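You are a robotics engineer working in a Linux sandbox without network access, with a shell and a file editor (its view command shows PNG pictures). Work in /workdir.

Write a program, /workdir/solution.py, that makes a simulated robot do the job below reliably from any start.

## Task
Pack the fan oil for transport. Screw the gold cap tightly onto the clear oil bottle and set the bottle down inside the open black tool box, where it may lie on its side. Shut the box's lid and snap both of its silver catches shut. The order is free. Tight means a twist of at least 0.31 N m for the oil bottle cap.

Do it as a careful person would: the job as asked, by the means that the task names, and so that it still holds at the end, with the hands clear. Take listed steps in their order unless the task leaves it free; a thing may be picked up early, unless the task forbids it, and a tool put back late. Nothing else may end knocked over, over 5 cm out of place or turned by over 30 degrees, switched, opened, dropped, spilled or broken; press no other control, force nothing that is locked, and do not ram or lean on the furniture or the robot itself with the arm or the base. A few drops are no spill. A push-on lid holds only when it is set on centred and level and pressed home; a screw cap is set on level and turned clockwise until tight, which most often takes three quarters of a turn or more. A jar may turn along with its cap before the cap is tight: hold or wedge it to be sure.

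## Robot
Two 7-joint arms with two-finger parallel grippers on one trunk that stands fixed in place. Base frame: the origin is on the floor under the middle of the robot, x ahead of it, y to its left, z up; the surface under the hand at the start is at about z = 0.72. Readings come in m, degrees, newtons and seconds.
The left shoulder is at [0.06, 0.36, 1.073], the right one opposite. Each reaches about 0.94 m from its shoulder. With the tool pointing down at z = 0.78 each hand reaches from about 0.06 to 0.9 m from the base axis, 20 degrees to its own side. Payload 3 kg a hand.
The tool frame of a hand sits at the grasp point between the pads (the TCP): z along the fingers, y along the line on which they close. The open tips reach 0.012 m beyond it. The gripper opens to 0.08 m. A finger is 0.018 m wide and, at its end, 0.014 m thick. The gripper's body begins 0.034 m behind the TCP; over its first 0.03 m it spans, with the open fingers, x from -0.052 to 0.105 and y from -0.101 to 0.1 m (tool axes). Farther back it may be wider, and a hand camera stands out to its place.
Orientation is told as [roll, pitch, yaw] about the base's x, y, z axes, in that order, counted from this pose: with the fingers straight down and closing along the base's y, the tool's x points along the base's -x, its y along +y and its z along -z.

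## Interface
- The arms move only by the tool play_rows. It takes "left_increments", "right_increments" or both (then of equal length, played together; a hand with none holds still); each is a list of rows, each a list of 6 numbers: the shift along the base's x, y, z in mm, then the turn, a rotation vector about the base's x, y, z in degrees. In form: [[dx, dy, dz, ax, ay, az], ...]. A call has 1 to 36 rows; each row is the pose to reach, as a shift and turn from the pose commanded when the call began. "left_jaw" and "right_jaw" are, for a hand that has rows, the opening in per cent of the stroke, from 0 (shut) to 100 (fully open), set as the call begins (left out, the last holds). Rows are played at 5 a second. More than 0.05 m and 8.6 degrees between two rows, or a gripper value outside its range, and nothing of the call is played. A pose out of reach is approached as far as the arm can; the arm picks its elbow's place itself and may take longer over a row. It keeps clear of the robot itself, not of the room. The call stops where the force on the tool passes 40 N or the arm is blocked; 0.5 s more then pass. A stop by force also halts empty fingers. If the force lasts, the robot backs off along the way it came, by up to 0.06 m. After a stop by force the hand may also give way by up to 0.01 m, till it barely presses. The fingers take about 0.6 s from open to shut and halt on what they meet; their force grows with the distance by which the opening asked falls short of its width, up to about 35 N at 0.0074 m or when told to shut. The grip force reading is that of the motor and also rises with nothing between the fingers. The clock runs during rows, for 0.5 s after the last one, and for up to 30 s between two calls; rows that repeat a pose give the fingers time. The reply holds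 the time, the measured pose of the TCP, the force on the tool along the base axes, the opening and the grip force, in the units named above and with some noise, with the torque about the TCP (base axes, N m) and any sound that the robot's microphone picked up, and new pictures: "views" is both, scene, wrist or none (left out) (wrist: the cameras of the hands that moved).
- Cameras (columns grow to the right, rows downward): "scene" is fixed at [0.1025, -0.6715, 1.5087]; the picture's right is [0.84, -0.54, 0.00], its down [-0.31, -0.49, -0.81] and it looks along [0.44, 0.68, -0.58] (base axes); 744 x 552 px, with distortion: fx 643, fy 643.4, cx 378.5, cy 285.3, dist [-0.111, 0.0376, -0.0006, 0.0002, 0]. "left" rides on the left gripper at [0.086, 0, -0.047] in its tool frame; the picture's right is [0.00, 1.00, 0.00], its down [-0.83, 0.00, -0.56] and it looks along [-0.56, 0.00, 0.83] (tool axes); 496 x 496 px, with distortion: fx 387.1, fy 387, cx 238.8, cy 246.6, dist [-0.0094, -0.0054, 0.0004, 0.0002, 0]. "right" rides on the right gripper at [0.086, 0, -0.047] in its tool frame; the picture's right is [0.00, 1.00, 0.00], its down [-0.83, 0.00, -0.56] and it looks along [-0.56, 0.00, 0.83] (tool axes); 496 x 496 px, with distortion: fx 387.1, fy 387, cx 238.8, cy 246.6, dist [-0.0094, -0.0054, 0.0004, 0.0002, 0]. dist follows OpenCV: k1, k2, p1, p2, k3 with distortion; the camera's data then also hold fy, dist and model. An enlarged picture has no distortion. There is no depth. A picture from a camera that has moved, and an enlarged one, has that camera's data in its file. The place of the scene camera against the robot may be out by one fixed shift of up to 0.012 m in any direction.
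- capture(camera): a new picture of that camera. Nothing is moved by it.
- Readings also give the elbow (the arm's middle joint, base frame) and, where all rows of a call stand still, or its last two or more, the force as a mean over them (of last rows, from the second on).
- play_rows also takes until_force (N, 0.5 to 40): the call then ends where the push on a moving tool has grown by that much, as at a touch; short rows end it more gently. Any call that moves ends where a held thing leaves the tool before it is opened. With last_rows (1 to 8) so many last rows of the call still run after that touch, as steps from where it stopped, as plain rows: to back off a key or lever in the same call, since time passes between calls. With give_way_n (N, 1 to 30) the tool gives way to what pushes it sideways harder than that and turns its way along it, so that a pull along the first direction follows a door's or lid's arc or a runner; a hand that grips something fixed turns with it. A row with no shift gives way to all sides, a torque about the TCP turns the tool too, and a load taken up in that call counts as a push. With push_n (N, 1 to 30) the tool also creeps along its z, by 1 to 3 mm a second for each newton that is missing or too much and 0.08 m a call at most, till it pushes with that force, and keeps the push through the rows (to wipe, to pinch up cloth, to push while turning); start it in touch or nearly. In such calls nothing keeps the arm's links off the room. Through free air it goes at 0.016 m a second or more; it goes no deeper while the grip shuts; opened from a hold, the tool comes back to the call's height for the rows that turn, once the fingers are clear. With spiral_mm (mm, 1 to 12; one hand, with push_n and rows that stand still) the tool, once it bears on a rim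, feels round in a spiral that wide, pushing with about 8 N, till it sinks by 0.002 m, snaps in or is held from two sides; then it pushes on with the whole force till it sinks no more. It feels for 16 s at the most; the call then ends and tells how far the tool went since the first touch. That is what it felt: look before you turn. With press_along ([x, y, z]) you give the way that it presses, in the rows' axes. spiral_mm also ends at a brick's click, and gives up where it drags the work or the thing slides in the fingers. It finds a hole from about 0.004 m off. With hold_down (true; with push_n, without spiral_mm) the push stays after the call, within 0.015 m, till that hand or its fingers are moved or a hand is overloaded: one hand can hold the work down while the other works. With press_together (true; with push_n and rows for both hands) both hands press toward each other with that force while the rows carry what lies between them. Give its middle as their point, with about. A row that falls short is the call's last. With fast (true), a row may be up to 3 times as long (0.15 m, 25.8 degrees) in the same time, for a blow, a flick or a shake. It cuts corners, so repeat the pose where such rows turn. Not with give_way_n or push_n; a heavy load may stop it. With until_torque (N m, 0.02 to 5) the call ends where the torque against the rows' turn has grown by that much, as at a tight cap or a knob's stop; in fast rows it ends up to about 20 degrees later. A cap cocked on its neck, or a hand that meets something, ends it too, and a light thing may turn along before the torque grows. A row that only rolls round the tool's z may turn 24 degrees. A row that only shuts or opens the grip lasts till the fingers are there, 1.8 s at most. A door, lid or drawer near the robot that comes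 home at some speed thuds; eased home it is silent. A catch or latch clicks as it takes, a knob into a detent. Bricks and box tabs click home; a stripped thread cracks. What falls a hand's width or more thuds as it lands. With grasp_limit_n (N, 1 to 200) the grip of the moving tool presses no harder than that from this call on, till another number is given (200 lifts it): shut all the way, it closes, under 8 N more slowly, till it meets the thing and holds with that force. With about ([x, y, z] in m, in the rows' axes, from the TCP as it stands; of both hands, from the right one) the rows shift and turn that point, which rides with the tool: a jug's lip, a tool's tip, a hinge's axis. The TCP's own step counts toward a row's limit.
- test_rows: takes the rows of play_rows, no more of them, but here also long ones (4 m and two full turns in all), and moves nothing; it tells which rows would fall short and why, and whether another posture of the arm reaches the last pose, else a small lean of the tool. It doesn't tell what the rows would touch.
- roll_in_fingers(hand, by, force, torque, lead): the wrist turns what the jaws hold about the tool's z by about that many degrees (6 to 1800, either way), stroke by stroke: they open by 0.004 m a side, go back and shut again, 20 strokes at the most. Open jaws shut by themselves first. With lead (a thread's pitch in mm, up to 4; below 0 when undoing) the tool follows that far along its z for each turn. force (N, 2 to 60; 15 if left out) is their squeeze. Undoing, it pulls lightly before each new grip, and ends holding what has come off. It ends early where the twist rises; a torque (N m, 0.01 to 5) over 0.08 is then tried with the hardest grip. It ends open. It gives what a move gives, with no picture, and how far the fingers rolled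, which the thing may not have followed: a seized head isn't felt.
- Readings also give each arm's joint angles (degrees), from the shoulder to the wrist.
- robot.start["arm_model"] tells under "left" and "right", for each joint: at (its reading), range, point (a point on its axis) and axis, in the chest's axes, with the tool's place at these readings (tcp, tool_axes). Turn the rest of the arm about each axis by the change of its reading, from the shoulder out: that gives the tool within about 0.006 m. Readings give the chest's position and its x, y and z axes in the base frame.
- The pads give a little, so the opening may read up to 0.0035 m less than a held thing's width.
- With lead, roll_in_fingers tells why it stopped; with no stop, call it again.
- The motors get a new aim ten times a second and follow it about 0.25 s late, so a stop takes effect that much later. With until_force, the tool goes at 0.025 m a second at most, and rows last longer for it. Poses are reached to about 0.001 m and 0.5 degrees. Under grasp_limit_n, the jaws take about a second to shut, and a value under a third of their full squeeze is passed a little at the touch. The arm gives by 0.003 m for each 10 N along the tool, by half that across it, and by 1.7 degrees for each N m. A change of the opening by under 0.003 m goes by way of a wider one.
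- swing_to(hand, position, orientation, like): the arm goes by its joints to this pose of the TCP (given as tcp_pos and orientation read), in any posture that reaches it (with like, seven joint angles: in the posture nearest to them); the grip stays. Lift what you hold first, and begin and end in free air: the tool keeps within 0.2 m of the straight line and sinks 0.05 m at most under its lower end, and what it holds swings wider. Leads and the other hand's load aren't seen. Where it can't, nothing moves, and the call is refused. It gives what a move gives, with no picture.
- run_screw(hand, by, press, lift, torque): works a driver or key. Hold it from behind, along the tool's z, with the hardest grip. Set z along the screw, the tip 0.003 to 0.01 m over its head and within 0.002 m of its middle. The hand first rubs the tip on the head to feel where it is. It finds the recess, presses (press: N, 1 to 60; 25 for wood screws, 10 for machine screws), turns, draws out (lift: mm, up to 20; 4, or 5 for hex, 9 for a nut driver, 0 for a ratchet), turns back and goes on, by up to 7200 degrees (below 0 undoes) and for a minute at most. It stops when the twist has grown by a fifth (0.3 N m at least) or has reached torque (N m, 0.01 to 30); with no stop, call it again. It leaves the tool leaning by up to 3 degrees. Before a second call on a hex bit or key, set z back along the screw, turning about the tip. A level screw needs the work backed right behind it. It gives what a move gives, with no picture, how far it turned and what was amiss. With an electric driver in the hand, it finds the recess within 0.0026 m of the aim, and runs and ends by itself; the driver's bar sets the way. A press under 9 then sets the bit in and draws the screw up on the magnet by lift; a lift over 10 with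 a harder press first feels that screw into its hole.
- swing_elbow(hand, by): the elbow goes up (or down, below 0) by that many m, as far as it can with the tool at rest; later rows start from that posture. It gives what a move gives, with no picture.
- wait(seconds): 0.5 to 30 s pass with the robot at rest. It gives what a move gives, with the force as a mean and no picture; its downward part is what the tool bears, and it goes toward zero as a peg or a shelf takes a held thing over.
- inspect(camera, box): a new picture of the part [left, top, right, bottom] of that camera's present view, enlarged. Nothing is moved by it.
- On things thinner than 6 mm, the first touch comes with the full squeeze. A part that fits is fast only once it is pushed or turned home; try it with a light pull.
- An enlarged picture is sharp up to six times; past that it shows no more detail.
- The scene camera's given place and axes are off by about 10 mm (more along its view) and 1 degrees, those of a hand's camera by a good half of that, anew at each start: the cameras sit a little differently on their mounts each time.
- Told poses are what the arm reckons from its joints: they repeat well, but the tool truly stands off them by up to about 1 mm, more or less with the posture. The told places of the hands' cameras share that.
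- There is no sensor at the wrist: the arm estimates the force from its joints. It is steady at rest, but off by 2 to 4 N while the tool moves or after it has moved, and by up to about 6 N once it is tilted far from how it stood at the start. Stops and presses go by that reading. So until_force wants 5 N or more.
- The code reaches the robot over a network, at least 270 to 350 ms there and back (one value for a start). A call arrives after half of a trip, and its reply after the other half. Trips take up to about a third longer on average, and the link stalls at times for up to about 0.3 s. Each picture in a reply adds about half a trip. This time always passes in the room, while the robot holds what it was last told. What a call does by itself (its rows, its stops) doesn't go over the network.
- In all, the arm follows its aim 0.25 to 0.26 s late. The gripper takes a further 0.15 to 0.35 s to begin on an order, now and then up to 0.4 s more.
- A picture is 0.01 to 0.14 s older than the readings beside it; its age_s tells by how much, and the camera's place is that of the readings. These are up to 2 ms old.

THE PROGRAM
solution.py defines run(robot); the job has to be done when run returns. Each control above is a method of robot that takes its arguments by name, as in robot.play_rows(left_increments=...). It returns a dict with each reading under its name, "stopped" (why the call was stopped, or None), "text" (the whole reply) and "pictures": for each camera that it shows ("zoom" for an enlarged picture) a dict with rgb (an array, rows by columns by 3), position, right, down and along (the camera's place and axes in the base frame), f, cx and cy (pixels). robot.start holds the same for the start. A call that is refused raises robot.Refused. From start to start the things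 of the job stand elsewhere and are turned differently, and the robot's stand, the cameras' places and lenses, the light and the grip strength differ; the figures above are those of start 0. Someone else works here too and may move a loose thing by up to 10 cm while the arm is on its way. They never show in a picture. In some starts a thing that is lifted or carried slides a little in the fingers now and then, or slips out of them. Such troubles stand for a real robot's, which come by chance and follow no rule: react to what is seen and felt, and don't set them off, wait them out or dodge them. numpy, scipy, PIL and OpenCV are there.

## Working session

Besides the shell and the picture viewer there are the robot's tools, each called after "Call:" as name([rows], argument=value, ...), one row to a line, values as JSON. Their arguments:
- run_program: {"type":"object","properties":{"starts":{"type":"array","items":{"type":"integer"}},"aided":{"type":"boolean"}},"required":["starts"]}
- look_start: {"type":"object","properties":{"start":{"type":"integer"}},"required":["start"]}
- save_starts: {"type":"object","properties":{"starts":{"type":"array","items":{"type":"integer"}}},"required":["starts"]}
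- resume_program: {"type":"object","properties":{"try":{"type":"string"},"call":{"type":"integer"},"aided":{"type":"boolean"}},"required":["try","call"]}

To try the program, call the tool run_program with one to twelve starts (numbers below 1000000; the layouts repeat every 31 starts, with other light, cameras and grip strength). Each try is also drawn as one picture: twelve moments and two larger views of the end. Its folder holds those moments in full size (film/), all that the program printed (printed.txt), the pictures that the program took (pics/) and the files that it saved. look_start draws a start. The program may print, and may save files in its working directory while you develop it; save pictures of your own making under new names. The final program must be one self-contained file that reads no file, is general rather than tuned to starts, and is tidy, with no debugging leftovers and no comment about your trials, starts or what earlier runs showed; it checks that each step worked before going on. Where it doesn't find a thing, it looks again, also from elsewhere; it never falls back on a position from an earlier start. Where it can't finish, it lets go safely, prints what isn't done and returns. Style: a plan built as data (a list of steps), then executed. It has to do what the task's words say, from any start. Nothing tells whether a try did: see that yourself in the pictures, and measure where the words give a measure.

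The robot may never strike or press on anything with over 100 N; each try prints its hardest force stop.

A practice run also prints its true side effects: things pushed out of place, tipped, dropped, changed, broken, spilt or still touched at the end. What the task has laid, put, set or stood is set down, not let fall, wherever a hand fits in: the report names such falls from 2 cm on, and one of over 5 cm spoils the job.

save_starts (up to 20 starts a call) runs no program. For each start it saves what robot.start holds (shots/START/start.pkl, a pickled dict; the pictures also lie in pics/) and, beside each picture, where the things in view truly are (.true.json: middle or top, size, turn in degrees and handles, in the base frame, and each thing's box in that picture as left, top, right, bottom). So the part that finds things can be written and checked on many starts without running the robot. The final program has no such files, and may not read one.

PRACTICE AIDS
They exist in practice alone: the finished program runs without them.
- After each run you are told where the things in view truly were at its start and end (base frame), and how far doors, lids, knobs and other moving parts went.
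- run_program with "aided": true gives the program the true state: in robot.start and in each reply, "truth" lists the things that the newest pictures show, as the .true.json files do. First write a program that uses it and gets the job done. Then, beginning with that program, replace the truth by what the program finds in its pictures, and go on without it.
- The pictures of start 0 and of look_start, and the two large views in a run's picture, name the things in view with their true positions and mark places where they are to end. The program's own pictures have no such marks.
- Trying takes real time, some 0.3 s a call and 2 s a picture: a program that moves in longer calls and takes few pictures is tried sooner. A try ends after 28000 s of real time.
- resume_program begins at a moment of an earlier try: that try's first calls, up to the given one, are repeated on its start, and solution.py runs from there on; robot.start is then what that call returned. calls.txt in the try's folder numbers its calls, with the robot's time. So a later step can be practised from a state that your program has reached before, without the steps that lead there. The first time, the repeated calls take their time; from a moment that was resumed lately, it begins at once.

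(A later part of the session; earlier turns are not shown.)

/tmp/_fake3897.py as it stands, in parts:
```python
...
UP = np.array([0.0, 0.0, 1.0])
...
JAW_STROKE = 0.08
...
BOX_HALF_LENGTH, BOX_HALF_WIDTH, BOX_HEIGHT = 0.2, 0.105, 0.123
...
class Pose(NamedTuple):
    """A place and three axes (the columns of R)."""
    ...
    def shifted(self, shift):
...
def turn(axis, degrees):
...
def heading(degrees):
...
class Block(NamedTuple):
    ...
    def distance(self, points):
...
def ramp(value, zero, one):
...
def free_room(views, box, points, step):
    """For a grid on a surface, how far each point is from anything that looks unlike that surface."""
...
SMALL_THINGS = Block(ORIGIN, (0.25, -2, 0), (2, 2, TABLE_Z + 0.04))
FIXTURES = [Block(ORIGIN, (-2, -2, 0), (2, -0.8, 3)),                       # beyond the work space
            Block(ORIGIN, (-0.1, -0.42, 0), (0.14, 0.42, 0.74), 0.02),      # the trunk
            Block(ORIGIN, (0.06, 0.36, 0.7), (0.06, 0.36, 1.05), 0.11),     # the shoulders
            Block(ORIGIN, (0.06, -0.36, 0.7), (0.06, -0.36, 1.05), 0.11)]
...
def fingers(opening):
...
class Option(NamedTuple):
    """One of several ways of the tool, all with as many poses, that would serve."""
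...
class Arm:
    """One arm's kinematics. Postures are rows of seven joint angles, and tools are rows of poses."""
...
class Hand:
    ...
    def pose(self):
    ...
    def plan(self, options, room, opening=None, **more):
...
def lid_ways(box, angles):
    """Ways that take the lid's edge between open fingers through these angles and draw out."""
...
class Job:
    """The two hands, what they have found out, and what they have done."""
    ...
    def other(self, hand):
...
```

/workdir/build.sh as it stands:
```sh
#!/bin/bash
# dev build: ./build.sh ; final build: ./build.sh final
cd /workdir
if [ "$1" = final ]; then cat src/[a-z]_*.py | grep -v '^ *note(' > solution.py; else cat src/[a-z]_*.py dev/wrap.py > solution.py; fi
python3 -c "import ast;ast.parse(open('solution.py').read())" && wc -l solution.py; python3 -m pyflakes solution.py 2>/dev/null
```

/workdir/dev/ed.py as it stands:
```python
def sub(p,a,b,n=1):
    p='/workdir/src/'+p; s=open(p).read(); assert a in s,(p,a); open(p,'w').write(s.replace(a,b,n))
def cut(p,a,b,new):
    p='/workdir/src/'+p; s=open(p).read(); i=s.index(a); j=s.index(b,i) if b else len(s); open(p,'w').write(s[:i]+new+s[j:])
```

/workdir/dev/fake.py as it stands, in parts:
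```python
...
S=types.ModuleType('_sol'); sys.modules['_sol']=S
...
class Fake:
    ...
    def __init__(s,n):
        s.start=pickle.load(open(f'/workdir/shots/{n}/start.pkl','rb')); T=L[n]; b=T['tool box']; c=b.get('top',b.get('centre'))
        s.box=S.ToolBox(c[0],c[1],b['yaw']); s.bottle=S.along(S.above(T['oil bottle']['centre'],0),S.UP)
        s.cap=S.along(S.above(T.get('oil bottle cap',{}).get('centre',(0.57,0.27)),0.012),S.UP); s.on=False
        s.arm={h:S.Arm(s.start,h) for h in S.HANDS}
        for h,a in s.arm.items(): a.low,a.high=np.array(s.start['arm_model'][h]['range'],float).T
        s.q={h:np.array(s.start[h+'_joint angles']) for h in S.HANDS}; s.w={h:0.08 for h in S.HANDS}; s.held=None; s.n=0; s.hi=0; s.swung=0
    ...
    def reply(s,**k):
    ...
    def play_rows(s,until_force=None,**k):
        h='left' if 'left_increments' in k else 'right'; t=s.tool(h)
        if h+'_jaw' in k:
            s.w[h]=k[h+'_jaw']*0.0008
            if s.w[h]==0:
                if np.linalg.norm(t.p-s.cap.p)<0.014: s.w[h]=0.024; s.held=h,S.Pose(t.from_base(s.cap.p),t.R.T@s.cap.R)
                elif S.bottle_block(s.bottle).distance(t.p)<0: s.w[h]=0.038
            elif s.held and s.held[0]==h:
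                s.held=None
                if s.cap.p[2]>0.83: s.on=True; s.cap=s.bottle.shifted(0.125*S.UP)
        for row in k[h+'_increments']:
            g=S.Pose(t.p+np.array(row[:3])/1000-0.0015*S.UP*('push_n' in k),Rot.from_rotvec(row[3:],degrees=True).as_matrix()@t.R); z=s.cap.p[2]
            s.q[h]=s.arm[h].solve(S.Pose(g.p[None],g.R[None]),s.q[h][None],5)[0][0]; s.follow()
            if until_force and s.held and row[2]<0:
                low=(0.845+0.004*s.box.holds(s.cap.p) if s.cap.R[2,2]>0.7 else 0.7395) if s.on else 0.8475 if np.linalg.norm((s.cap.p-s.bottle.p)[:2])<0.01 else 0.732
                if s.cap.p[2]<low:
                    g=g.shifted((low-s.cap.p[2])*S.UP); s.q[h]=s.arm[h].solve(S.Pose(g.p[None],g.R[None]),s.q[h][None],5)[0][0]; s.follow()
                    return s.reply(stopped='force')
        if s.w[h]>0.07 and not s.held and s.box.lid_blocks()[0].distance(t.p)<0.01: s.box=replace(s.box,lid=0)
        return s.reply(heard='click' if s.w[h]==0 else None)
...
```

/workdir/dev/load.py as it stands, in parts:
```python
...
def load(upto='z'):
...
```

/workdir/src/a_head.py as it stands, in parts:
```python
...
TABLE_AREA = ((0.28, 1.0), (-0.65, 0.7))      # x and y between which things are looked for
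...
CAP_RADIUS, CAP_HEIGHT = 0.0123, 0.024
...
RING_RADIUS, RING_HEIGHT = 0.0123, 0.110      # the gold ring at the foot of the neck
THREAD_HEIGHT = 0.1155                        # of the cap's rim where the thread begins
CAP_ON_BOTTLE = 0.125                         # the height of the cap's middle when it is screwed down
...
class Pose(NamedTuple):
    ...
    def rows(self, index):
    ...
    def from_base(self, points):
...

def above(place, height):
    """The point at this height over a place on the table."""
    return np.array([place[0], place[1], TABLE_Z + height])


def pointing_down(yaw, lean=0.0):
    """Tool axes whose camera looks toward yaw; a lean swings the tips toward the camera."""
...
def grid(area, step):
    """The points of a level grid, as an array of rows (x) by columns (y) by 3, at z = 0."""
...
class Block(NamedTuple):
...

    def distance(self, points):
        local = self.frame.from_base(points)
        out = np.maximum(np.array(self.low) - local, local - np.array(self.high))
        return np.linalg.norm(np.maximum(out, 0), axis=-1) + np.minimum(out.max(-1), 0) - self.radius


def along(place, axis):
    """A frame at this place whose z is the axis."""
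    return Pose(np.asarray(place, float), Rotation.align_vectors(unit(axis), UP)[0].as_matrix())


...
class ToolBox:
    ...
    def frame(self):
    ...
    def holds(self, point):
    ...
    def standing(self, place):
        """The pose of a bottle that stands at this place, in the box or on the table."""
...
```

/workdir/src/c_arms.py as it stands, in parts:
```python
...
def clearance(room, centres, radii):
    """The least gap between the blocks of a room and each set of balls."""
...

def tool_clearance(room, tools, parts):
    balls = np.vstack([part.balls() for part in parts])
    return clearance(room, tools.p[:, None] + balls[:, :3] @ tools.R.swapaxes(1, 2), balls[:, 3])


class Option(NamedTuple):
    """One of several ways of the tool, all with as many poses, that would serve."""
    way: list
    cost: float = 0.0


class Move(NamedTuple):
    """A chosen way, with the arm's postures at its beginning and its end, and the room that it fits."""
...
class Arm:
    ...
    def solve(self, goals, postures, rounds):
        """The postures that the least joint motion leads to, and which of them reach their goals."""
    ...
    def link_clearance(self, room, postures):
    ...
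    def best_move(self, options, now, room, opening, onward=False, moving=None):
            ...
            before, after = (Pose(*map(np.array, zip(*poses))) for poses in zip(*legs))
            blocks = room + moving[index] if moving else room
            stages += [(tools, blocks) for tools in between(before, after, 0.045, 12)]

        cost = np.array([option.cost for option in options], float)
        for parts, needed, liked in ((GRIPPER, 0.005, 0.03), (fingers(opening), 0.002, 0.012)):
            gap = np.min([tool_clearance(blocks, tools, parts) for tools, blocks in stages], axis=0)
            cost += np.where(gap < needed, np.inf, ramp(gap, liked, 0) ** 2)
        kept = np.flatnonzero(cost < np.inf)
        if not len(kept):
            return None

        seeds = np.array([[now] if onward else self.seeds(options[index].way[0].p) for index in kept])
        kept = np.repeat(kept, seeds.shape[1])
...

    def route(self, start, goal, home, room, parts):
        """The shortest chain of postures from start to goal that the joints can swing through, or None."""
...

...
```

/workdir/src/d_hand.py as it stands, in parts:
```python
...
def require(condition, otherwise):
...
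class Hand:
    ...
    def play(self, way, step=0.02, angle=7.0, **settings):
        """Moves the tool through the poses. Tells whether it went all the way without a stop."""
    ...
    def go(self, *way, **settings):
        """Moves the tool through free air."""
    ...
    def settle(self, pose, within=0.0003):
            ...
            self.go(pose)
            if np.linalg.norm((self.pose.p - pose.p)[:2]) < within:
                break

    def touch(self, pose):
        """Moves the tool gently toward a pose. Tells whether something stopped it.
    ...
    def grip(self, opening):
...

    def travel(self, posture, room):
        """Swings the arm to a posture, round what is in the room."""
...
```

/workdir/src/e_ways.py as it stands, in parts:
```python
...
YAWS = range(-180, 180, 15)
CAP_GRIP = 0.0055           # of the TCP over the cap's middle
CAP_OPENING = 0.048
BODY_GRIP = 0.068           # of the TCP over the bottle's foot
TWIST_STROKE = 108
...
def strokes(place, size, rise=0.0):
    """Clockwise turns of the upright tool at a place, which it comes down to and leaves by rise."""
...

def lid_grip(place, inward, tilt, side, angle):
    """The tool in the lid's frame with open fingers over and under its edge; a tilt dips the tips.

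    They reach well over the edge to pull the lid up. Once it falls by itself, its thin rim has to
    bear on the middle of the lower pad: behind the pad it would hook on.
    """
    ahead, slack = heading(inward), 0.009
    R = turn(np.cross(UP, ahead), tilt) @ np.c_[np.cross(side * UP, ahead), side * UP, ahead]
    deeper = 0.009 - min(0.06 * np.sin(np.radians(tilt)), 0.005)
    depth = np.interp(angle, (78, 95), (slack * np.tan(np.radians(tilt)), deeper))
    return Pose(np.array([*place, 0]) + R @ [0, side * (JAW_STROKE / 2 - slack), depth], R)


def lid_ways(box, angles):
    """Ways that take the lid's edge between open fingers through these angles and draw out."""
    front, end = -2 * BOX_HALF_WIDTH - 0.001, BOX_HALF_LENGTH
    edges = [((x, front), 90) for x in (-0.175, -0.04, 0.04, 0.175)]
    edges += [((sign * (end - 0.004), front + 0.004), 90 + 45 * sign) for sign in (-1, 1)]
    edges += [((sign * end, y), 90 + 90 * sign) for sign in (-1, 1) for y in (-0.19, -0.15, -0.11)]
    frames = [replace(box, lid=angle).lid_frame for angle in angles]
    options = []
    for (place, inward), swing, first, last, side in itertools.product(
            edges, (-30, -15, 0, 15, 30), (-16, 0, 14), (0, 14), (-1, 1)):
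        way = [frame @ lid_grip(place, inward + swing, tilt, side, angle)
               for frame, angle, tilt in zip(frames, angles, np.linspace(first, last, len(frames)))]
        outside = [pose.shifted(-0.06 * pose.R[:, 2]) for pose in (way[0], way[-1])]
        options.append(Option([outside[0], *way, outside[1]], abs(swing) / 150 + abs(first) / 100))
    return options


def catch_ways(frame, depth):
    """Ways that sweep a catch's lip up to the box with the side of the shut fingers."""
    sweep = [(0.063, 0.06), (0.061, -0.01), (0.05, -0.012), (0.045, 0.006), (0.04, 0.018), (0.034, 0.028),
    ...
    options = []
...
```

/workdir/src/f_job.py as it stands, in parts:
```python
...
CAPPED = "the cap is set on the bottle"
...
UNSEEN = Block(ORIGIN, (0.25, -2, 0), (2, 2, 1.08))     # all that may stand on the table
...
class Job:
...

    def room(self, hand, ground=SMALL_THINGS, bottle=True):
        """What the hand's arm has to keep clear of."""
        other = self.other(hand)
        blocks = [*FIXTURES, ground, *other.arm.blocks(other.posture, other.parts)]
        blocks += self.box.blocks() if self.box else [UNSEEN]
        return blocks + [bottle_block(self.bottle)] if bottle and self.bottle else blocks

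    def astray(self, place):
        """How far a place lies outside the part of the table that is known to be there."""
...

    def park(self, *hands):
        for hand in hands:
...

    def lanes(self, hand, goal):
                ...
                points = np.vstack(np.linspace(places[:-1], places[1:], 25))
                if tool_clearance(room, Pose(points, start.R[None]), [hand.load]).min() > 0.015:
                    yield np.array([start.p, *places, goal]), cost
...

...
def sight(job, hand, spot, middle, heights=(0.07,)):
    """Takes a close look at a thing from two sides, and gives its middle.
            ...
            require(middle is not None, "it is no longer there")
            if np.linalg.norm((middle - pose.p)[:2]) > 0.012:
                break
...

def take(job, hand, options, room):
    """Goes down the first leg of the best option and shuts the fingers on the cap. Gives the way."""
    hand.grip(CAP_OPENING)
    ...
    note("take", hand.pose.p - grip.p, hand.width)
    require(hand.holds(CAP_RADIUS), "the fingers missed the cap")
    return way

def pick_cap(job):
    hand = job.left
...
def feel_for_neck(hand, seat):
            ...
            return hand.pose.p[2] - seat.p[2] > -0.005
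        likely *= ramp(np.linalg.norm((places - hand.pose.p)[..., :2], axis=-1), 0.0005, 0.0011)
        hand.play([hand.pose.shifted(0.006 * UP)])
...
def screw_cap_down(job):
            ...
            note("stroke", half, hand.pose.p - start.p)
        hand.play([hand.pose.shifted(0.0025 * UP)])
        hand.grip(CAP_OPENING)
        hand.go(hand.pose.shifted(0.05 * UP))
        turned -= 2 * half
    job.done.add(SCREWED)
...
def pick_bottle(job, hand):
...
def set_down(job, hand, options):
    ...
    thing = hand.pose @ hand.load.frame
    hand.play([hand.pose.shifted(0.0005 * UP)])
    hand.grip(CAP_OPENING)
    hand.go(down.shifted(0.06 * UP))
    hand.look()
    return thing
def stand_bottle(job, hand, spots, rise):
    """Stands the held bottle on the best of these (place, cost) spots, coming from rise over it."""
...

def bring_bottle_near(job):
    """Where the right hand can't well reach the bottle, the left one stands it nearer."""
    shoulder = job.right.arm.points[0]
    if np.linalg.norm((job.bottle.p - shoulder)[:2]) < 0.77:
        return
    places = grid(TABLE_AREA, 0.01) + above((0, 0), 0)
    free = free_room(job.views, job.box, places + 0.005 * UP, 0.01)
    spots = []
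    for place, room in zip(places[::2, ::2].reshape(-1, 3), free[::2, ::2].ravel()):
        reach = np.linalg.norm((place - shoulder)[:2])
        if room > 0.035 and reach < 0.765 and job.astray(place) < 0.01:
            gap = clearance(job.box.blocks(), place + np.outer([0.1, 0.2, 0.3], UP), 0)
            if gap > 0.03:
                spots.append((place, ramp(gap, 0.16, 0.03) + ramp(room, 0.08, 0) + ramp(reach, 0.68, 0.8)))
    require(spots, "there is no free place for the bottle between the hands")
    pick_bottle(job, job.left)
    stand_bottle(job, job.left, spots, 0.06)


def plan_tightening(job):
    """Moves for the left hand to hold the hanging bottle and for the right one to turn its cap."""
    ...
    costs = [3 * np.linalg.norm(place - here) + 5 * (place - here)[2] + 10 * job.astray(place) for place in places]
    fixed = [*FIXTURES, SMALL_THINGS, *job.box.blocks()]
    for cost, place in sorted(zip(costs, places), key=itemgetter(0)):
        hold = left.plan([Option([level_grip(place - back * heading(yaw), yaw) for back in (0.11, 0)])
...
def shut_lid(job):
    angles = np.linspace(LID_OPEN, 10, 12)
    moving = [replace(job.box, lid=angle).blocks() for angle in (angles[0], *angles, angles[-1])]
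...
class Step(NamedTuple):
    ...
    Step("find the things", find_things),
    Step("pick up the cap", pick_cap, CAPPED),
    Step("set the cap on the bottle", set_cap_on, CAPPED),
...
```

```bash
cd /workdir/dev && python3 - <<'E'
from ed import *
cut('c_arms.py','def tool_clearance(','class Option','''def tool_clearance(room, tools, parts, enough=0.04):
    """For each pose of the tool, the least gap between these parts of it and the room, up to enough."""
    balls = np.vstack([part.balls() for part in parts])
    centres, radii = balls[:, :3], balls[:, 3]
    middle = (centres.min(0) + centres.max(0)) / 2
    reach = (np.linalg.norm(centres - middle, axis=1) + radii).max()
    middles, gap = tools.p + tools.R @ middle, np.full(len(tools.p), enough)
    for block in room:
        near = block.distance(middles) - reach < gap
        if near.any():
            placed = tools.p[near, None] + centres @ tools.R[near].swapaxes(1, 2)
            gap[near] = np.minimum(gap[near], clearance([block], placed, radii))
    return gap


''')
sub('f_job.py','''                if tool_clearance(room, Pose(points, start.R[None]), [hand.load]).min() > 0.015:''','''                tools = Pose(points, np.tile(start.R, (len(points), 1, 1)))
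                if tool_clearance(room, tools, [hand.load]).min() > 0.015:''')
E
python3 -m cProfile -s cumtime fake.py 0 | head -40 | cut -c1-150
```

```text
0 calls 149 cpu 62 hi 0.15 swung 0 carry [0.9, 0.4, 0.3, 0.2, 0.9]
         7877526 function calls (7857788 primitive calls) in 63.249 seconds

   Ordered by: cumulative time

   ncalls  tottime  percall  cumtime  percall filename:lineno(function)
    529/1    0.008    0.000   63.299   63.299 {built-in method builtins.exec}
        1    0.000    0.000   63.299   63.299 fake.py:1(<module>)
        1    0.000    0.000   62.429   62.429 fake.py:55(trial)
        1    0.004    0.004   62.425   62.425 _fake3913.py:1557(run)
       58    0.012    0.000   54.671    0.943 _fake3913.py:897(plan)
       58    0.129    0.002   54.655    0.942 _fake3913.py:771(best_move)
     3846    0.942    0.000   35.144    0.009 _fake3913.py:673(clearance)
    65406    9.252    0.000   34.827    0.001 _fake3913.py:161(distance)
      687    0.052    0.000   33.987    0.049 _fake3913.py:760(link_clearance)
        5    0.010    0.002   30.052    6.010 _fake3913.py:1214(sight)
        3    0.001    0.000   22.174    7.391 _fake3913.py:1241(sight_capped_bottle)
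   318382   19.686    0.000   19.686    0.000 {method 'reduce' of 'numpy.ufunc' objects}
     1272    1.591    0.001   18.127    0.014 _fake3913.py:732(solve)
        2    0.000    0.000   15.394    7.697 _fake3913.py:1337(pick_bottle)
    75992    0.083    0.000   13.307    0.000 {method 'max' of 'numpy.ndarray' objects}
    76432    0.045    0.000   13.226    0.000 _methods.py:41(_amax)
        1    0.010    0.010   13.003   13.003 _fake3913.py:1369(bring_bottle_near)
        3    0.001    0.000   11.630    3.877 _fake3913.py:1470(best_hand)
        1    0.000    0.000   11.342   11.342 _fake3913.py:1317(screw_cap_down)
        1    0.005    0.005    8.370    8.370 _fake3913.py:1487(shut_lid)
     8216    2.282    0.000    8.233    0.001 _fake3913.py:85(turn_between)
   134440    1.730    0.000    7.413    0.000 _linalg.py:2623(norm)
        1    0.000    0.000    7.332    7.332 _fake3913.py:1545(<lambda>)
        2    0.000    0.000    7.190    3.595 _fake3913.py:1501(snap_catch)
     8819    6.152    0.001    6.614    0.001 _fake3913.py:722(forward)
        1    0.001    0.001    5.871    5.871 _fake3913.py:1271(pick_cap)
        2    0.005    0.002    5.813    2.906 _fake3913.py:1362(stand_bottle)
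        2    0.001    0.000    5.787    2.893 _fake3913.py:1347(set_down)
    65535    5.415    0.000    5.429    0.000 _fake3913.py:73(from_base)
     1357    0.593    0.000    5.257    0.004 _fake3913.py:678(tool_clearance)
        4    0.000    0.000    5.036    1.259 _fake3913.py:1258(take)
     7504    4.341    0.001    4.474    0.001 _linalg.py:1689(svd)
       31    0.002    0.000    4.362    0.141 _fake3913.py:1119(approach)
        1    0.000    0.000    3.557    3.557 _fake3913.py:1300(set_cap_on)
```

```bash
cd /workdir/dev && python3 - <<'E'
from ed import *
cut('a_head.py','    def distance(self, points):','def along(','''    def distance(self, points):
        local = self.frame.from_base(points)
        x, y, z = np.moveaxis(np.maximum(np.array(self.low) - local, local - np.array(self.high)), -1, 0)
        outside = np.sqrt(np.maximum(x, 0) ** 2 + np.maximum(y, 0) ** 2 + np.maximum(z, 0) ** 2)
        return outside + np.minimum(np.maximum(np.maximum(x, y), z), 0) - self.radius


''')
cut('c_arms.py','        kept = np.flatnonzero(cost < np.inf)','    def route(','''
        best, ranked = None, np.argsort(cost, kind="stable")[:np.isfinite(cost).sum()]
        for batch in np.split(ranked, range(48, len(ranked), 48)):
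            if not len(batch) or best and best.cost < cost[batch[0]] + 0.1:
                break
            seeds = np.array([[now] if onward else self.seeds(options[index].way[0].p) for index in batch])
            for index, first, last, strain in self.follow(stages, np.repeat(batch, seeds.shape[1]), np.vstack(seeds)):
                total = cost[index] + strain + abs(first[2]) / 500 + np.abs(first - now).sum() / 2000
                if not best or total < best.cost:
                    best = Move(options[index].way, total, first, last, room)
        return best

    def follow(self, stages, chosen, seeds):
        """Of the chosen ways, those that the arm gets through, with its first and last posture and its strain."""
        first, _ = self.solve(stages[0][0].rows(chosen), seeds, 20)
        last, strain = first, np.zeros(len(chosen))
        for tools, blocks in stages:
            last, reached = self.solve(tools.rows(chosen), last, 3)
            gap = self.link_clearance(blocks, last)
            margin = np.minimum(last - self.low, self.high - last).min(1)
            strain = np.maximum(strain, ramp(gap, 0.08, 0) ** 2 + ramp(margin, 25, 0) ** 2)
            good = reached & (gap > 0.015)
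            chosen, first, last, strain = chosen[good], first[good], last[good], strain[good]
            if not len(chosen):
                break
        return zip(chosen, first, last, strain)

''')
E
(python3 fake.py $(seq 0 2 30) > a.txt 2>&1 & python3 fake.py $(seq 1 2 29) > b.txt 2>&1; wait); cat a.txt b.txt | sort -n | cut -c1-250
```

```text
0 calls 149 cpu 21 hi 0.15 swung 0 carry [0.9, 0.4, 0.3, 0.2, 0.9]
1 calls 134 cpu 18 hi 0.15 swung 0 carry [1.1, 0.4, 0.2, 0.9]
2 calls 121 cpu 19 hi 0.15 swung 0 carry [1.0, 0.4, 0.2, 0.8]
3 calls 141 cpu 20 hi 0.15 swung 0 carry [1.1, 0.4, 0.2, 0.2, 0.7]
4 calls 129 cpu 19 hi 0.15 swung 0 carry [0.9, 0.4, 0.7, 0.8]
5 calls 136 cpu 22 hi 0.15 swung 0 carry [2.3, 0.4, 0.2, 0.2, 0.9] Couldn't shut the lid: neither hand can get there Couldn't shut the lid: neither hand can get there
6 calls 140 cpu 20 hi 0.15 swung 0 carry [0.8, 0.4, 0.2, 1.4, 1.1]
7 calls 125 cpu 18 hi 0.15 swung 0 carry [0.9, 0.3, 0.2, 1.0]
8 calls 155 cpu 18 hi 0.15 swung 0 carry [1.2, 0.4, 0.3, 0.3, 0.9]
9 calls 153 cpu 20 hi 0.15 swung 0 carry [1.5, 0.4, 0.2, 0.2, 0.9]
10 calls 115 cpu 10 hi 0.00 swung 0 carry [1.1, 0.4] Couldn't pick up the bottle: the right hand can't get there Couldn't pick up the bottle: the right hand can't get there
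11 calls 136 cpu 16 hi 0.15 swung 0 carry [1.4, 0.5, 0.2, 1.1]
12 calls 126 cpu 20 hi 0.15 swung 0 carry [1.0, 0.5, 0.2, 0.7]
13 calls 124 cpu 17 hi 0.19 swung 0 carry [0.9, 0.4, 0.2, 1.4]
14 calls 115 cpu 14 hi 0.15 swung 0 carry [1.0, 0.4, 0.2, 1.1] Couldn't shut the lid: neither hand can get there Couldn't shut the lid: neither hand can get there
15 calls 124 cpu 16 hi 0.15 swung 0 carry [0.8, 0.4, 0.2, 0.8]
16 calls 140 cpu 19 hi 0.19 swung 0 carry [1.0, 0.5, 0.4, 0.7, 1.3]
17 calls 133 cpu 18 hi 0.15 swung 0 carry [0.9, 0.4, 0.2, 1.1]
18 calls 148 cpu 16 hi 0.15 swung 0 carry [0.9, 0.4, 0.2, 0.2, 0.9]
19 calls 53 cpu 2 hi 0.00 swung 0 carry [] Couldn't pick up the cap: the left hand can't get there Couldn't pick up the cap: the left hand can't get there
20 calls 146 cpu 19 hi 0.15 swung 0 carry [1.8, 0.4, 0.3, 0.2, 0.9]
21 calls 125 cpu 13 hi 0.15 swung 0 carry [1.2, 0.4, 0.2, 1.0]
22 calls 133 cpu 17 hi 0.15 swung 0 carry [1.1, 0.3, 0.2, 0.7]
23 calls 123 cpu 17 hi 0.15 swung 0 carry [1.0, 0.3, 0.2, 0.7]
24 calls 137 cpu 12 hi 0.15 swung 0 carry [1.0, 0.3, 0.2, 0.9]
25 calls 164 cpu 16 hi 0.15 swung 0 carry [1.1, 0.4, 0.2, 0.7]
26 calls 127 cpu 14 hi 0.15 swung 0 carry [1.0, 0.4, 0.2, 0.7]
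27 calls 126 cpu 15 hi 0.37 swung 0 carry [1.2, 0.4, 1.8, 2.6]
28 calls 124 cpu 14 hi 0.15 swung 0 carry [1.3, 0.4, 0.2, 0.6]
29 calls 115 cpu 16 hi 0.15 swung 0 carry [1.1, 0.4, 0.2, 0.8] Couldn't shut the lid: neither hand can get there Couldn't shut the lid: neither hand can get there
30 calls 132 cpu 19 hi 0.15 swung 0 carry [1.0, 0.4, 0.2, 0.2, 0.9] Couldn't shut the lid: neither hand can get there Couldn't shut the lid: neither hand can get there
```

```bash
cd /workdir/dev && python3 layouts.py | tail -31 | tr -d ' ' | tr '\n' ' '; echo; cat > t_lid.py <<'E'
from fake import *
def lid(n,end=10):
    R=Fake(n); S.note=lambda *a:None; job=S.Job(R); job.box=R.box
    angles=np.linspace(105,end,12); moving=[replace(job.box,lid=a).blocks() for a in (angles[0],*angles,angles[-1])]
    O=S.lid_ways(job.box,angles); out=[]
    for h in job.hands:
        o=job.other(h); m=h.plan(O,[*S.FIXTURES,S.SMALL_THINGS,*o.arm.blocks(o.home,o.parts)],0.08,moving=moving)
        out.append(m and (round(float(m.cost),2),job.box.frame.from_base(m.way[-2].p).round(2).tolist()))
    print(n,end,out,flush=True)
for n in sys.argv[1:]:
    for e in (10,14,18): lid(int(n),e)
E
python3 t_lid.py 5 14 29 30
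```

```text
0[0.593,-0.162]-82.0[0.450.39][0.566,0.371][0,0] 1[0.636,-0.328]-58.0[0.370.51][0.512,0.01][0,0] 2[0.483,-0.215]97.0[0.610.64][0.585,0.072][0,0] 3[0.652,-0.265]-147.0[0.660.44][0.713,0.07][0,0] 4[0.558,-0.098]103.0[0.710.71][0.496,0.191][0,0] 5[0.642,-0.246]-94.0[0.480.4][0.511,0.268][0,0] 6[0.614,-0.253]83.0[0.710.76][0.659,0.203][0,0] 7[0.658,-0.302]97.0[0.780.78][0.615,0.125][0,0] 8[0.647,-0.231]-77.0[0.440.45][0.603,0.344][0,0] 9[0.653,-0.195]-66.0[0.440.48][0.626,0.224][0,0] 10[0.569,-0.231]82.0[0.660.73][0.518,0.043][0,0] 11[0.609,-0.225]-83.0[0.430.39][0.502,0.245][0,0] 12[0.566,-0.095]175.0[0.70.49][0.455,0.194][0,0] 13[0.574,-0.28]74.0[0.650.72][0.498,0.189][0,0] 14[0.628,-0.354]-115.0[0.490.37][0.543,0.184][0,0] 15[0.553,-0.176]132.0[0.730.64][0.549,0.156][0,0] 16[0.521,-0.186]74.0[0.590.7][0.487,0.408][0,0] 17[0.662,-0.329]-68.0[0.410.51][0.55,0.129][0,0] 18[0.588,-0.278]-72.0[0.360.41][0.648,0.157][0,0] 19[0.504,-0.184]106.0[0.650.66][0.571,0.314][0,0] 20[0.661,-0.326]135.0[0.80.68][0.517,0.299][0,0] 21[0.515,-0.267]-113.0[0.430.26][0.592,0.189][0,0] 22[0.729,-0.237]-106.0[0.60.48][0.608,0.041][0,0] 23[0.592,-0.224]143.0[0.750.64][0.624,0.084][0,0] 24[0.621,-0.263]-77.0[0.410.42][0.615,0.101][0,0] 25[0.697,-0.18]-83.0[0.530.48][0.532,0.008][0,0] 26[0.647,-0.234]-114.0[0.560.4][0.542,0.073][0,0] 27[0.615,-0.36]-5.0[0.460.68][0.505,-0.017][0,0] 28[0.564,-0.328]171.0[0.670.47][0.474,-0.088][0,0] 29[0.605,-0.313]-107.0[0.460.35][0.545,0.034][0,0] 30[0.655,-0.278]-103.0[0.510.4][0.626,0.211][0,0] 
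5 10 [None, None]
5 14 [None, None]
5 18 [None, None]
14 10 [None, None]
14 14 [None, None]
14 18 [None, None]
29 10 [None, None]
29 14 [None, (1.42, [0.19, -0.08, 0.2])]
29 18 [None, (1.27, [0.19, -0.07, 0.21])]
30 10 [None, None]
30 14 [None, None]
30 18 [None, None]
```

```bash
cd /workdir/dev && cat > t_lid2.py <<'E'
from fake import *
R=Fake(5); S.note=lambda *a:None; job=S.Job(R); job.box=R.box
print(R.start['arm_model']['right']['range'])
angles=np.linspace(105,10,12); moving=[replace(job.box,lid=a).blocks() for a in (angles[0],*angles,angles[-1])]
O=S.lid_ways(job.box,angles)
def follow(self, stages, chosen, seeds):
    first,_=self.solve(stages[0][0].rows(chosen),seeds,20); last=first; log=[]
    for k,(tools,blocks) in enumerate(stages):
        last,reached=self.solve(tools.rows(chosen),last,3); gap=self.link_clearance(blocks,last); good=reached&(gap>0.015)
        if not good.any():
            i=0; print('  died at',k,'of',len(stages),'reached',reached[i],last[i].round(),'gap',gap[i].round(3),'block',np.argmin([self.link_clearance([b],last[:1]) for b in blocks]),job.box.frame.from_base(stages[-3][0].p[chosen[i]])); break
        chosen,last=chosen[good],last[good]
    return []
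S.Arm.follow=follow
for h in job.hands:
    print(h.name); o=job.other(h); m=h.plan(O,[*S.FIXTURES,S.SMALL_THINGS,*o.arm.blocks(o.home,o.parts)],0.08,moving=moving)
E
python3 t_lid2.py
```

```text
[[-164.0, 164.0], [-99.0, 99.0], [-164.0, 164.0], [6.0, 174.0], [-164.0, 164.0], [-33.0, 179.0], [-209.0, 119.0]]
left
  died at 0 of 16 reached False [   1.   84.   55.   34.   33.   72. -204.] gap 0.065 block 2 [-0.2   -0.076  0.188]
  died at 0 of 16 reached False [  30.   80.   26.   34.  -37.  116. -204.] gap 0.053 block 23 [-0.196 -0.092  0.19 ]
  died at 0 of 16 reached False [ 35.  94.   4.  34.  13. 140. -58.] gap -0.1 block 4 [ 0.191 -0.084  0.188]
  died at 0 of 16 reached False [ 37.  94.  38.  34.  13. 140. -22.] gap -0.053 block 29 [-0.196 -0.092  0.19 ]
  died at 0 of 16 reached False [  17.   94.  -78.   34.  -39.  140. -189.] gap 0.062 block 2 [ 0.2   -0.076  0.188]
  died at 0 of 16 reached False [  53.   94.  -14.   34.  -15.  140. -201.] gap -0.088 block 4 [ 0.2   -0.036  0.181]
right
  died at 0 of 16 reached False [  14.   94.  -67.   34.  -34.  140. -147.] gap -0.069 block 26 [-0.2   -0.076  0.188]
  died at 0 of 16 reached False [-26.  84.  36.  34.  28. 127. -75.] gap -0.015 block 26 [ 0.188 -0.088  0.188]
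  died at 0 of 16 reached False [  15.   78.   25.   34.  -46.  126. -204.] gap -0.037 block 26 [-0.04  -0.087  0.188]
  died at 0 of 16 reached False [  -7.   74.   38.   34.  -46.  123. -204.] gap -0.06 block 26 [ 0.193 -0.084  0.187]
  died at 0 of 16 reached False [-14.  93.  53.  34.  17. 140. -60.] gap -0.077 block 26 [ 0.2   -0.076  0.188]
  died at 0 of 16 reached False [-13.  94.  47.  34.  56. 140. -47.] gap -0.078 block 26 [ 0.2   -0.036  0.181]
```

```bash
cd /workdir/dev && cat > t_lid2.py <<'E'
from fake import *
import itertools,collections
R=Fake(5); S.note=lambda *a:None; job=S.Job(R); job.box=R.box
angles=np.linspace(105,10,12); moving=[replace(job.box,lid=a).blocks() for a in (angles[0],*angles,angles[-1])]
O=S.lid_ways(job.box,angles)
keys=list(itertools.product(range(12),(-30, -15, 0, 15, 30), (-16, 0, 14), (0, 14), (-1, 1)))
W=[S.Pose(np.array([o.way[k].p for o in O]),np.array([o.way[k].R for o in O])) for k in range(14)]
G=np.array([S.tool_clearance(moving[k],W[k],S.GRIPPER) for k in range(14)]); F=np.array([S.tool_clearance(moving[k],W[k],S.fingers(0.08)) for k in range(14)])
ok=(G.min(0)>0.005)&(F.min(0)>0.002)
for j in range(5): print(collections.Counter(k[j] for k,g in zip(keys,ok) if g))
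for key in [(0,0,-16,0,1),(0,0,-16,14,1),(7,0,-16,0,1)]:
    i=keys.index(key); print(key,(G[:,i]*1000).round(),(F[:,i]*1000).round(1))
E
python3 t_lid2.py
```

```text
Counter({4: 40, 5: 40, 0: 28, 3: 28, 6: 28, 9: 28, 1: 16, 2: 16, 7: 14, 10: 14, 8: 4, 11: 4})
Counter({0: 80, -15: 56, 15: 56, -30: 34, 30: 34})
Counter({0: 130, 14: 130})
Counter({0: 144, 14: 116})
Counter({-1: 130, 1: 130})
(0, 0, -16, 0, 1) [40. 10. 11. 23. 34. 36. 35. 35. 34. 34. 33. 25. 20. 40.] [28.1 -1.2  0.1  3.7  6.8  7.3  7.6  7.8  8.   8.3  8.5  8.7  9.  37.5]
(0, 0, -16, 14, 1) [40. 10. 12. 23. 34. 34. 33. 32. 31. 29. 26. 23. 20. 40.] [28.1 -1.2  1.2  5.   7.5  8.1  8.6  9.1  9.5 10.1 10.6 11.1  9.9 40. ]
(7, 0, -16, 0, 1) [40. 10. 12. 24. 36. 37. 37. 36. 36. 35. 32. 33. 34. 40.] [28.1 -1.2  0.1  3.7  6.8  7.3  7.6  7.8  8.   8.3  8.5  8.7  5.7 40. ]
```

```bash
cd /workdir/dev && python3 - <<'E'
from ed import *
cut('e_ways.py','def lid_grip(','def catch_ways(','''def lid_grip(place, inward, tilt, side, angle):
    """The tool in the lid's frame with open fingers over and under its edge; a tilt dips the tips.

    The upper finger reaches past the lid's round corner to pull it up. Once the lid falls by itself,
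    its thin rim has to bear on the middle of the lower pad: behind the pad it would hook on.
    """
    ahead, dip = heading(inward), np.sin(np.radians(tilt))
    R = turn(np.cross(UP, ahead), tilt) @ np.c_[np.cross(side * UP, ahead), side * UP, ahead]
    slack = 0.009 + 0.035 * max(-dip, 0)
    depth = max(0.008 * ramp(angle, 70, 90) - 0.044 * dip, slack * dip)
    return Pose(np.array([*place, 0]) + R @ [0, side * (JAW_STROKE / 2 - slack), depth], R)


def lid_ways(box, angles):
    """Ways that take the lid's edge between open fingers through these angles and draw out."""
    front, end = -2 * BOX_HALF_WIDTH - 0.001, BOX_HALF_LENGTH
    edges = [((x, front), 90) for x in (-0.17, -0.05, 0.05, 0.17)]
    edges += [((sign * (end - 0.004), front + 0.004), 90 + 45 * sign) for sign in (-1, 1)]
    edges += [((sign * end, y), 90 + 90 * sign) for sign in (-1, 1) for y in (-0.19, -0.15, -0.11)]
    frames = [replace(box, lid=angle).lid_frame for angle in angles]
    options = []
    for (place, inward), swing, first, last, side in itertools.product(
            edges, (-30, -15, 0, 15, 30), (-26, -14, 0, 14), (2, 14), (-1, 1)):
        tilts = np.interp(angles, (angles[-1], 70, angles[0]), (last, 2, first))
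        way = [frame @ lid_grip(place, inward + swing, tilt, side, angle)
               for frame, angle, tilt in zip(frames, angles, tilts)]
        outside = [pose.shifted(-0.05 * pose.R[:, 2]) for pose in (way[0], way[-1])]
        options.append(Option([outside[0], *way, outside[1]], abs(swing) / 150 + abs(first) / 100 - last / 200))
    return options


''')
E
sed -i 's/for e in (10,14,18)/for e in (10,)/' t_lid.py; (python3 t_lid.py $(seq 0 2 30) > a.txt 2>&1 & python3 t_lid.py $(seq 1 2 29) > b.txt 2>&1; wait); cat a.txt b.txt | sort -n | tr -d ' ' | sed 's/10\[/:/' | tr '\n' ' '
```

```text
0:None,None] 1:None,None] 2:None,None] 3:None,None] 4:None,None] 5:None,None] 6:None,None] 7:None,None] 8:None,None] 9:None,None] 10:None,None] 11:None,None] 12:None,None] 13:None,None] 14:None,None] 15:None,None] 16:None,None] 17:None,None] 18:None,None] 19:None,None] 20:None,None] 21:None,None] 22:None,None] 23:None,None] 24:None,None] 25:None,None] 26:None,None] 27:None,None] 28:None,None] 29:None,None] 30:None,None] 
```

```bash
cd /workdir/dev && sed -i 's/(-16, 0, 14), (0, 14)/(-26,-14,0,14),(2,14)/; s/for key in .*/for key in [(0,0,-26,2,1),(0,0,0,14,1),(7,0,-14,2,1)]:/' t_lid2.py && python3 t_lid2.py; grep -n "def ramp" -A2 ../src/*.py; sed -n '/def best_move/,/def follow/p' ../src/c_arms.py
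```

```text
Counter({4: 80, 5: 80, 6: 50, 9: 50, 0: 42, 3: 42, 7: 24, 10: 24, 1: 20, 2: 20})
Counter({0: 132, -15: 91, 15: 91, -30: 59, 30: 59})
Counter({0: 122, 14: 122, -14: 114, -26: 74})
Counter({2: 234, 14: 198})
Counter({-1: 216, 1: 216})
(0, 0, -26, 2, 1) [40.  6. 10. 17. 25. 31. 31. 31. 31. 31. 31. 23. 15. 40.] [28.1  5.3  8.6 10.4 10.5  9.3  9.4  9.4  9.4  9.4  9.4  9.4  9.4 33.2]
(0, 0, 0, 14, 1) [40. 24. 24. 25. 29. 31. 30. 29. 27. 26. 24. 22. 16. 40.] [34.3  9.   9.2  9.3  9.3  9.3  9.6 10.  10.3 10.6 10.9 10.8  9.9 31.9]
(7, 0, -14, 2, 1) [40. 17. 20. 23. 29. 32. 32. 32. 32. 32. 32. 32. 32. 40.] [30.1 10.  10.4 10.3  9.7  9.3  9.4  9.4  9.4  9.4  9.4  9.4  5.2 39.4]
../src/b_vision.py:8:def ramp(value, zero, one):
../src/b_vision.py-9-    return np.clip((value - zero) / (one - zero), 0, 1)
../src/b_vision.py-10-
    def best_move(self, options, now, room, opening, onward=False, moving=None):
        """The option that the arm follows with most room and ease, or None.

        Onward ways begin in the present posture. Moving holds further blocks for each pose.
        """
        if not options:
            return None
        stages = []
        for index in range(len(options[0].way)):
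            legs = [(option.way[max(index - 1, 0)], option.way[index]) for option in options]
            before, after = (Pose(*map(np.array, zip(*poses))) for poses in zip(*legs))
            blocks = room + moving[index] if moving else room
            stages += [(tools, blocks) for tools in between(before, after, 0.045, 12)]

        cost = np.array([option.cost for option in options], float)
        for parts, needed, liked in ((GRIPPER, 0.005, 0.03), (fingers(opening), 0.002, 0.012)):
            gap = np.min([tool_clearance(blocks, tools, parts) for tools, blocks in stages], axis=0)
            cost += np.where(gap < needed, np.inf, ramp(gap, liked, 0) ** 2)

        best, ranked = None, np.argsort(cost, kind="stable")[:np.isfinite(cost).sum()]
        for batch in np.split(ranked, range(48, len(ranked), 48)):
            if not len(batch) or best and best.cost < cost[batch[0]] + 0.1:
                break
            seeds = np.array([[now] if onward else self.seeds(options[index].way[0].p) for index in batch])
            for index, first, last, strain in self.follow(stages, np.repeat(batch, seeds.shape[1]), np.vstack(seeds)):
                total = cost[index] + strain + abs(first[2]) / 500 + np.abs(first - now).sum() / 2000
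                if not best or total < best.cost:
                    best = Move(options[index].way, total, first, last, room)
        return best

    def follow(self, stages, chosen, seeds):
```

```bash
cd /workdir/dev && sed -i 's/np.linspace(105,end,12)/np.linspace(105,end,17)/' t_lid.py && sed -i 's/np.linspace(LID_OPEN, 10, 12)/np.linspace(LID_OPEN, 10, 17)/' ../src/f_job.py; (python3 t_lid.py $(seq 0 2 30) > a.txt 2>&1 & python3 t_lid.py $(seq 1 2 29) > b.txt 2>&1; wait); cat a.txt b.txt | sort -n | sed -E 's/ 10 \[/:/; s/, \[[^]]*\]\)//g; s/[]( ]//g' | tr '\n' ' '
```

```text
0:0.19,0.45 1:0.37,0.24 2:0.58,0.42 3:None,0.24 4:0.75,0.25 5:0.63,0.48 6:0.25,0.47 7:0.29,0.62 8:0.19,1.34 9:0.29,1.04 10:0.27,0.4 11:0.19,0.55 12:0.82,0.58 13:0.26,0.91 14:None,0.89 15:0.26,0.3 16:0.26,1.1 17:0.43,0.49 18:0.32,0.5 19:0.4,0.38 20:0.28,1.21 21:1.0,0.62 22:None,0.57 23:0.3,1.33 24:0.19,1.01 25:0.35,1.67 26:None,0.5 27:None,0.28 28:None,0.22 29:None,0.98 30:None,0.62 
```

```bash
cd /workdir/dev && python3 - <<'E'
from ed import *
cut('f_job.py','def bring_bottle_near(job):','def plan_tightening(','''def bring_bottle_near(job):
    """Where the right hand can't well get at the bottle, the left one stands it where it can."""
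    def in_reach(place):
        move = job.right.plan(strokes(place + (CAP_ON_BOTTLE + CAP_GRIP) * UP, 70, 0.07), job.fixtures())
        return move and move.cost < 1.9

    if in_reach(job.bottle.p):
        return
    shoulder = job.right.arm.points[0]
    spots = sorted(((place, cost + ramp(level_distance(place, shoulder), 0.68, 0.8))
                    for place, cost in job.free_spots() if level_distance(place, shoulder) < 0.77), key=itemgetter(1))
    spots = list(itertools.islice((spot for spot in spots if in_reach(spot[0])), 4))
    require(spots, "there is no free place for the bottle between the hands")
    pick_bottle(job, job.left)
    stand_bottle(job, job.left, spots, 0.06)


''')
sub('f_job.py','''    def room(self, hand, ground=SMALL_THINGS, bottle=True):
        """What the hand's arm has to keep clear of."""
        other = self.other(hand)
        blocks = [*FIXTURES, ground, *other.arm.blocks(other.posture, other.parts)]
        blocks += self.box.blocks() if self.box else [UNSEEN]
''','''    def fixtures(self, ground=SMALL_THINGS):
        return [*FIXTURES, ground, *(self.box.blocks() if self.box else [UNSEEN])]

    def room(self, hand, ground=SMALL_THINGS, bottle=True):
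        """What the hand's arm has to keep clear of."""
        other = self.other(hand)
        blocks = self.fixtures(ground) + other.arm.blocks(other.posture, other.parts)
''')
sub('f_job.py','''    def park(self, *hands):''','''    def free_spots(self):
        """Places on the table where the bottle can be stood, each with a cost for how cramped it is."""
        places = grid(TABLE_AREA, 0.01) + above((0, 0), 0)
        free = free_room(self.views, self.box, places + 0.005 * UP, 0.01)
        for place, room in zip(places[::2, ::2].reshape(-1, 3), free[::2, ::2].ravel()):
            if room > 0.035 and self.astray(place) < 0.04:
                gap = clearance(self.box.blocks(), place + np.outer([0.1, 0.2, 0.3], UP), 0)
                if gap > 0.035:
                    yield place, ramp(gap, 0.16, 0.03) + ramp(room, 0.08, 0) + self.astray(place) / 0.03

    def park(self, *hands):''')
sub('f_job.py','    fixed = [*FIXTURES, SMALL_THINGS, *job.box.blocks()]\n','    fixed = job.fixtures()\n')
sub('f_job.py','def pick_cap(job):','''def make_room_at_cap(job):
    """Where the open bottle stands too close to the cap for a hand, it is moved aside just over the table."""
    if level_distance(job.bottle.p, job.cap.p) > 0.08:
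        return
    hand = job.left
    foot = above(sight(job, hand, spot_ring, above(job.bottle.p, RING_HEIGHT)), 0)
    spots = [(place, cost + 10 * level_distance(place, foot)) for place, cost in job.free_spots()
             if level_distance(place, job.cap.p) > 0.1 and (place - foot) @ (foot - job.cap.p) > 0]
    require(spots, "there is no free place for the bottle")
    spot, _ = min(spots, key=itemgetter(1))
    stops = [above(place, NECK_GRIP + rise) for place, rise in (
        (foot, 0.05), (foot, 0), (foot, 0.005), (spot, 0.005), (spot, -0.004), (spot, 0.05))]
    options = [Option([Pose(stop, pointing_down(yaw)) for stop in stops]) for yaw in YAWS]
    _, _, lifted, moved, down, clear = take(job, hand, options, job.room(hand, bottle=False), NECK_RADIUS)
    hand.go(lifted, moved, step=0.008)
    require(hand.holds(NECK_RADIUS) and hand.touch(down), "the bottle didn't come along")
    hand.release(clear)
    job.bottle = job.box.standing(spot)


def pick_cap(job):''')
sub('f_job.py','''def take(job, hand, options, room):
    """Goes down the first leg of the best option and shuts the fingers on the cap. Gives the way."""''','''def take(job, hand, options, room, radius=CAP_RADIUS):
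    """Goes down the first leg of the best option and shuts the fingers on a round thing. Gives the way."""''')
sub('f_job.py','require(hand.holds(CAP_RADIUS), "the fingers missed the cap")','require(hand.holds(radius), "the fingers missed")')
sub('f_job.py','''    hand.play([hand.pose.shifted(0.0005 * UP)])
    hand.grip(CAP_OPENING)
    hand.go(down.shifted(0.06 * UP))
''','''    hand.release(down.shifted(0.06 * UP))
''')
sub('f_job.py','''        hand.play([hand.pose.shifted(0.0025 * UP)])
        hand.grip(CAP_OPENING)
        hand.go(hand.pose.shifted(0.05 * UP))
''','''        hand.release(hand.pose.shifted(0.05 * UP), ease=0.0025)
''')
sub('d_hand.py','    def travel(self','''    def release(self, clear, ease=0.0005):
        """Takes the push off what the fingers hold, opens them and goes clear."""
        self.play([self.pose.shifted(ease * UP)])
        self.grip(CAP_OPENING)
        self.go(clear)

    def travel(self''')
sub('a_head.py','def above(','''def level_distance(a, b):
    return np.linalg.norm((a - b)[..., :2], axis=-1)


def above(''')
sub('a_head.py','THREAD_HEIGHT =','NECK_RADIUS = 0.0105\nTHREAD_HEIGHT =')
sub('e_ways.py',"BODY_GRIP = 0.068           # of the TCP over the bottle's foot","BODY_GRIP, NECK_GRIP = 0.068, 0.128     # of the TCP over the bottle's foot")
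sub('f_job.py','np.linalg.norm((middle - pose.p)[:2])','level_distance(middle, pose.p)')
sub('f_job.py','np.linalg.norm((places - hand.pose.p)[..., :2], axis=-1)','level_distance(places, hand.pose.p)')
sub('d_hand.py','np.linalg.norm((self.pose.p - pose.p)[:2])','level_distance(self.pose.p, pose.p)')
E
python3 - <<'E'
import pickle,glob
for f in sorted(glob.glob('/workdir/runs/009_*/log.pkl')):
    for r in pickle.load(open(f,'rb')):
        c=[t['centre'] for t in r['truth'] if t['name']=='oil bottle cap']
        if c: print(f.split('/')[-2],c[0],end='; '); break
E
echo; sed -i 's/s.on=False$/s.on=False\n        if n==19: s.cap=s.cap.shifted([0.05,0.05,0])/' fake.py; sed -i 's/0.8475 if np/0.8475 if np/; s/elif S.bottle_block(s.bottle).distance(t.p)<0: s.w\[h\]=0.038/elif S.bottle_block(s.bottle).distance(t.p)<0: s.w[h]=0.038 if s.on else 0.02/' fake.py; python3 - <<'E'
p='/workdir/dev/fake.py'; s=open(p).read()
s=s.replace("            if until_force and s.held","            if s.w[h]==0.02:\n                s.bottle=S.along(S.above(g.p,0),S.UP)\n                if until_force: return s.reply(stopped='force')\n            if until_force and s.held")
open(p,'w').write(s)
E
(python3 fake.py 10 19 0 16 > a.txt 2>&1 & python3 fake.py 5 13 27 3 > b.txt 2>&1; wait); cat a.txt b.txt | sort -n | cut -c1-250
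```

```text
009_start12 [0.52, 0.32, 0.732]; 009_start19 [0.52, 0.32, 0.732]; 009_start2 [0.52, 0.27, 0.732]; 009_start22 [0.72, 0.32, 0.732]; 009_start24 [0.57, 0.22, 0.732]; 009_start25 [0.62, 0.27, 0.732]; 009_start27 [0.57, 0.22, 0.732]; 009_start5 [0.57, 0.27, 0.732]; 
0 calls 149 cpu 18 hi 0.15 swung 0 carry [0.9, 0.4, 0.3, 0.2, 0.8]
3 calls 125 cpu 23 hi 0.15 swung 0 carry [1.1, 0.4, 0.2, 1.0]
5 calls 134 cpu 21 hi 0.15 swung 0 carry [2.3, 0.4, 0.2, 1.3]
10 calls 170 cpu 26 hi 0.15 swung 0 carry [1.1, 0.4, 0.4, 0.5, 1.0]
13 calls 124 cpu 19 hi 0.19 swung 0 carry [0.9, 0.4, 0.2, 1.4]
16 calls 140 cpu 28 hi 0.19 swung 0 carry [1.0, 0.5, 0.4, 0.7, 1.3]
19 calls 53 cpu 3 hi 0.00 swung 0 carry [] Couldn't pick up the cap: the left hand can't get there Couldn't pick up the cap: the left hand can't get there
27 calls 127 cpu 17 hi 0.37 swung 0 carry [1.2, 0.4, 1.8, 2.6]
```

```bash
cd /workdir/dev && python3 - <<'E'
from ed import *
sub('f_job.py','''    Step("pick up the cap"''','''    Step("make room for a hand at the cap", make_room_at_cap, CAPPED),
    Step("pick up the cap"''')
E
sed -i 's/s.cap.shifted(\[0.05,0.05,0\])/s.cap.shifted([-0.05,0.05,0])/' fake.py; (python3 fake.py 19 > a.txt 2>&1 & python3 fake.py 5 > b.txt 2>&1; wait); cat a.txt b.txt | cut -c1-250; cd ..; ./build.sh
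```

```text
19 calls 138 cpu 25 hi 0.15 swung 0 carry [0.8, 0.4, 0.6, 0.9]
5 calls 146 cpu 25 hi 0.15 swung 0 carry [1.0, 0.5, 0.4, 1.0]
1691 solution.py
```

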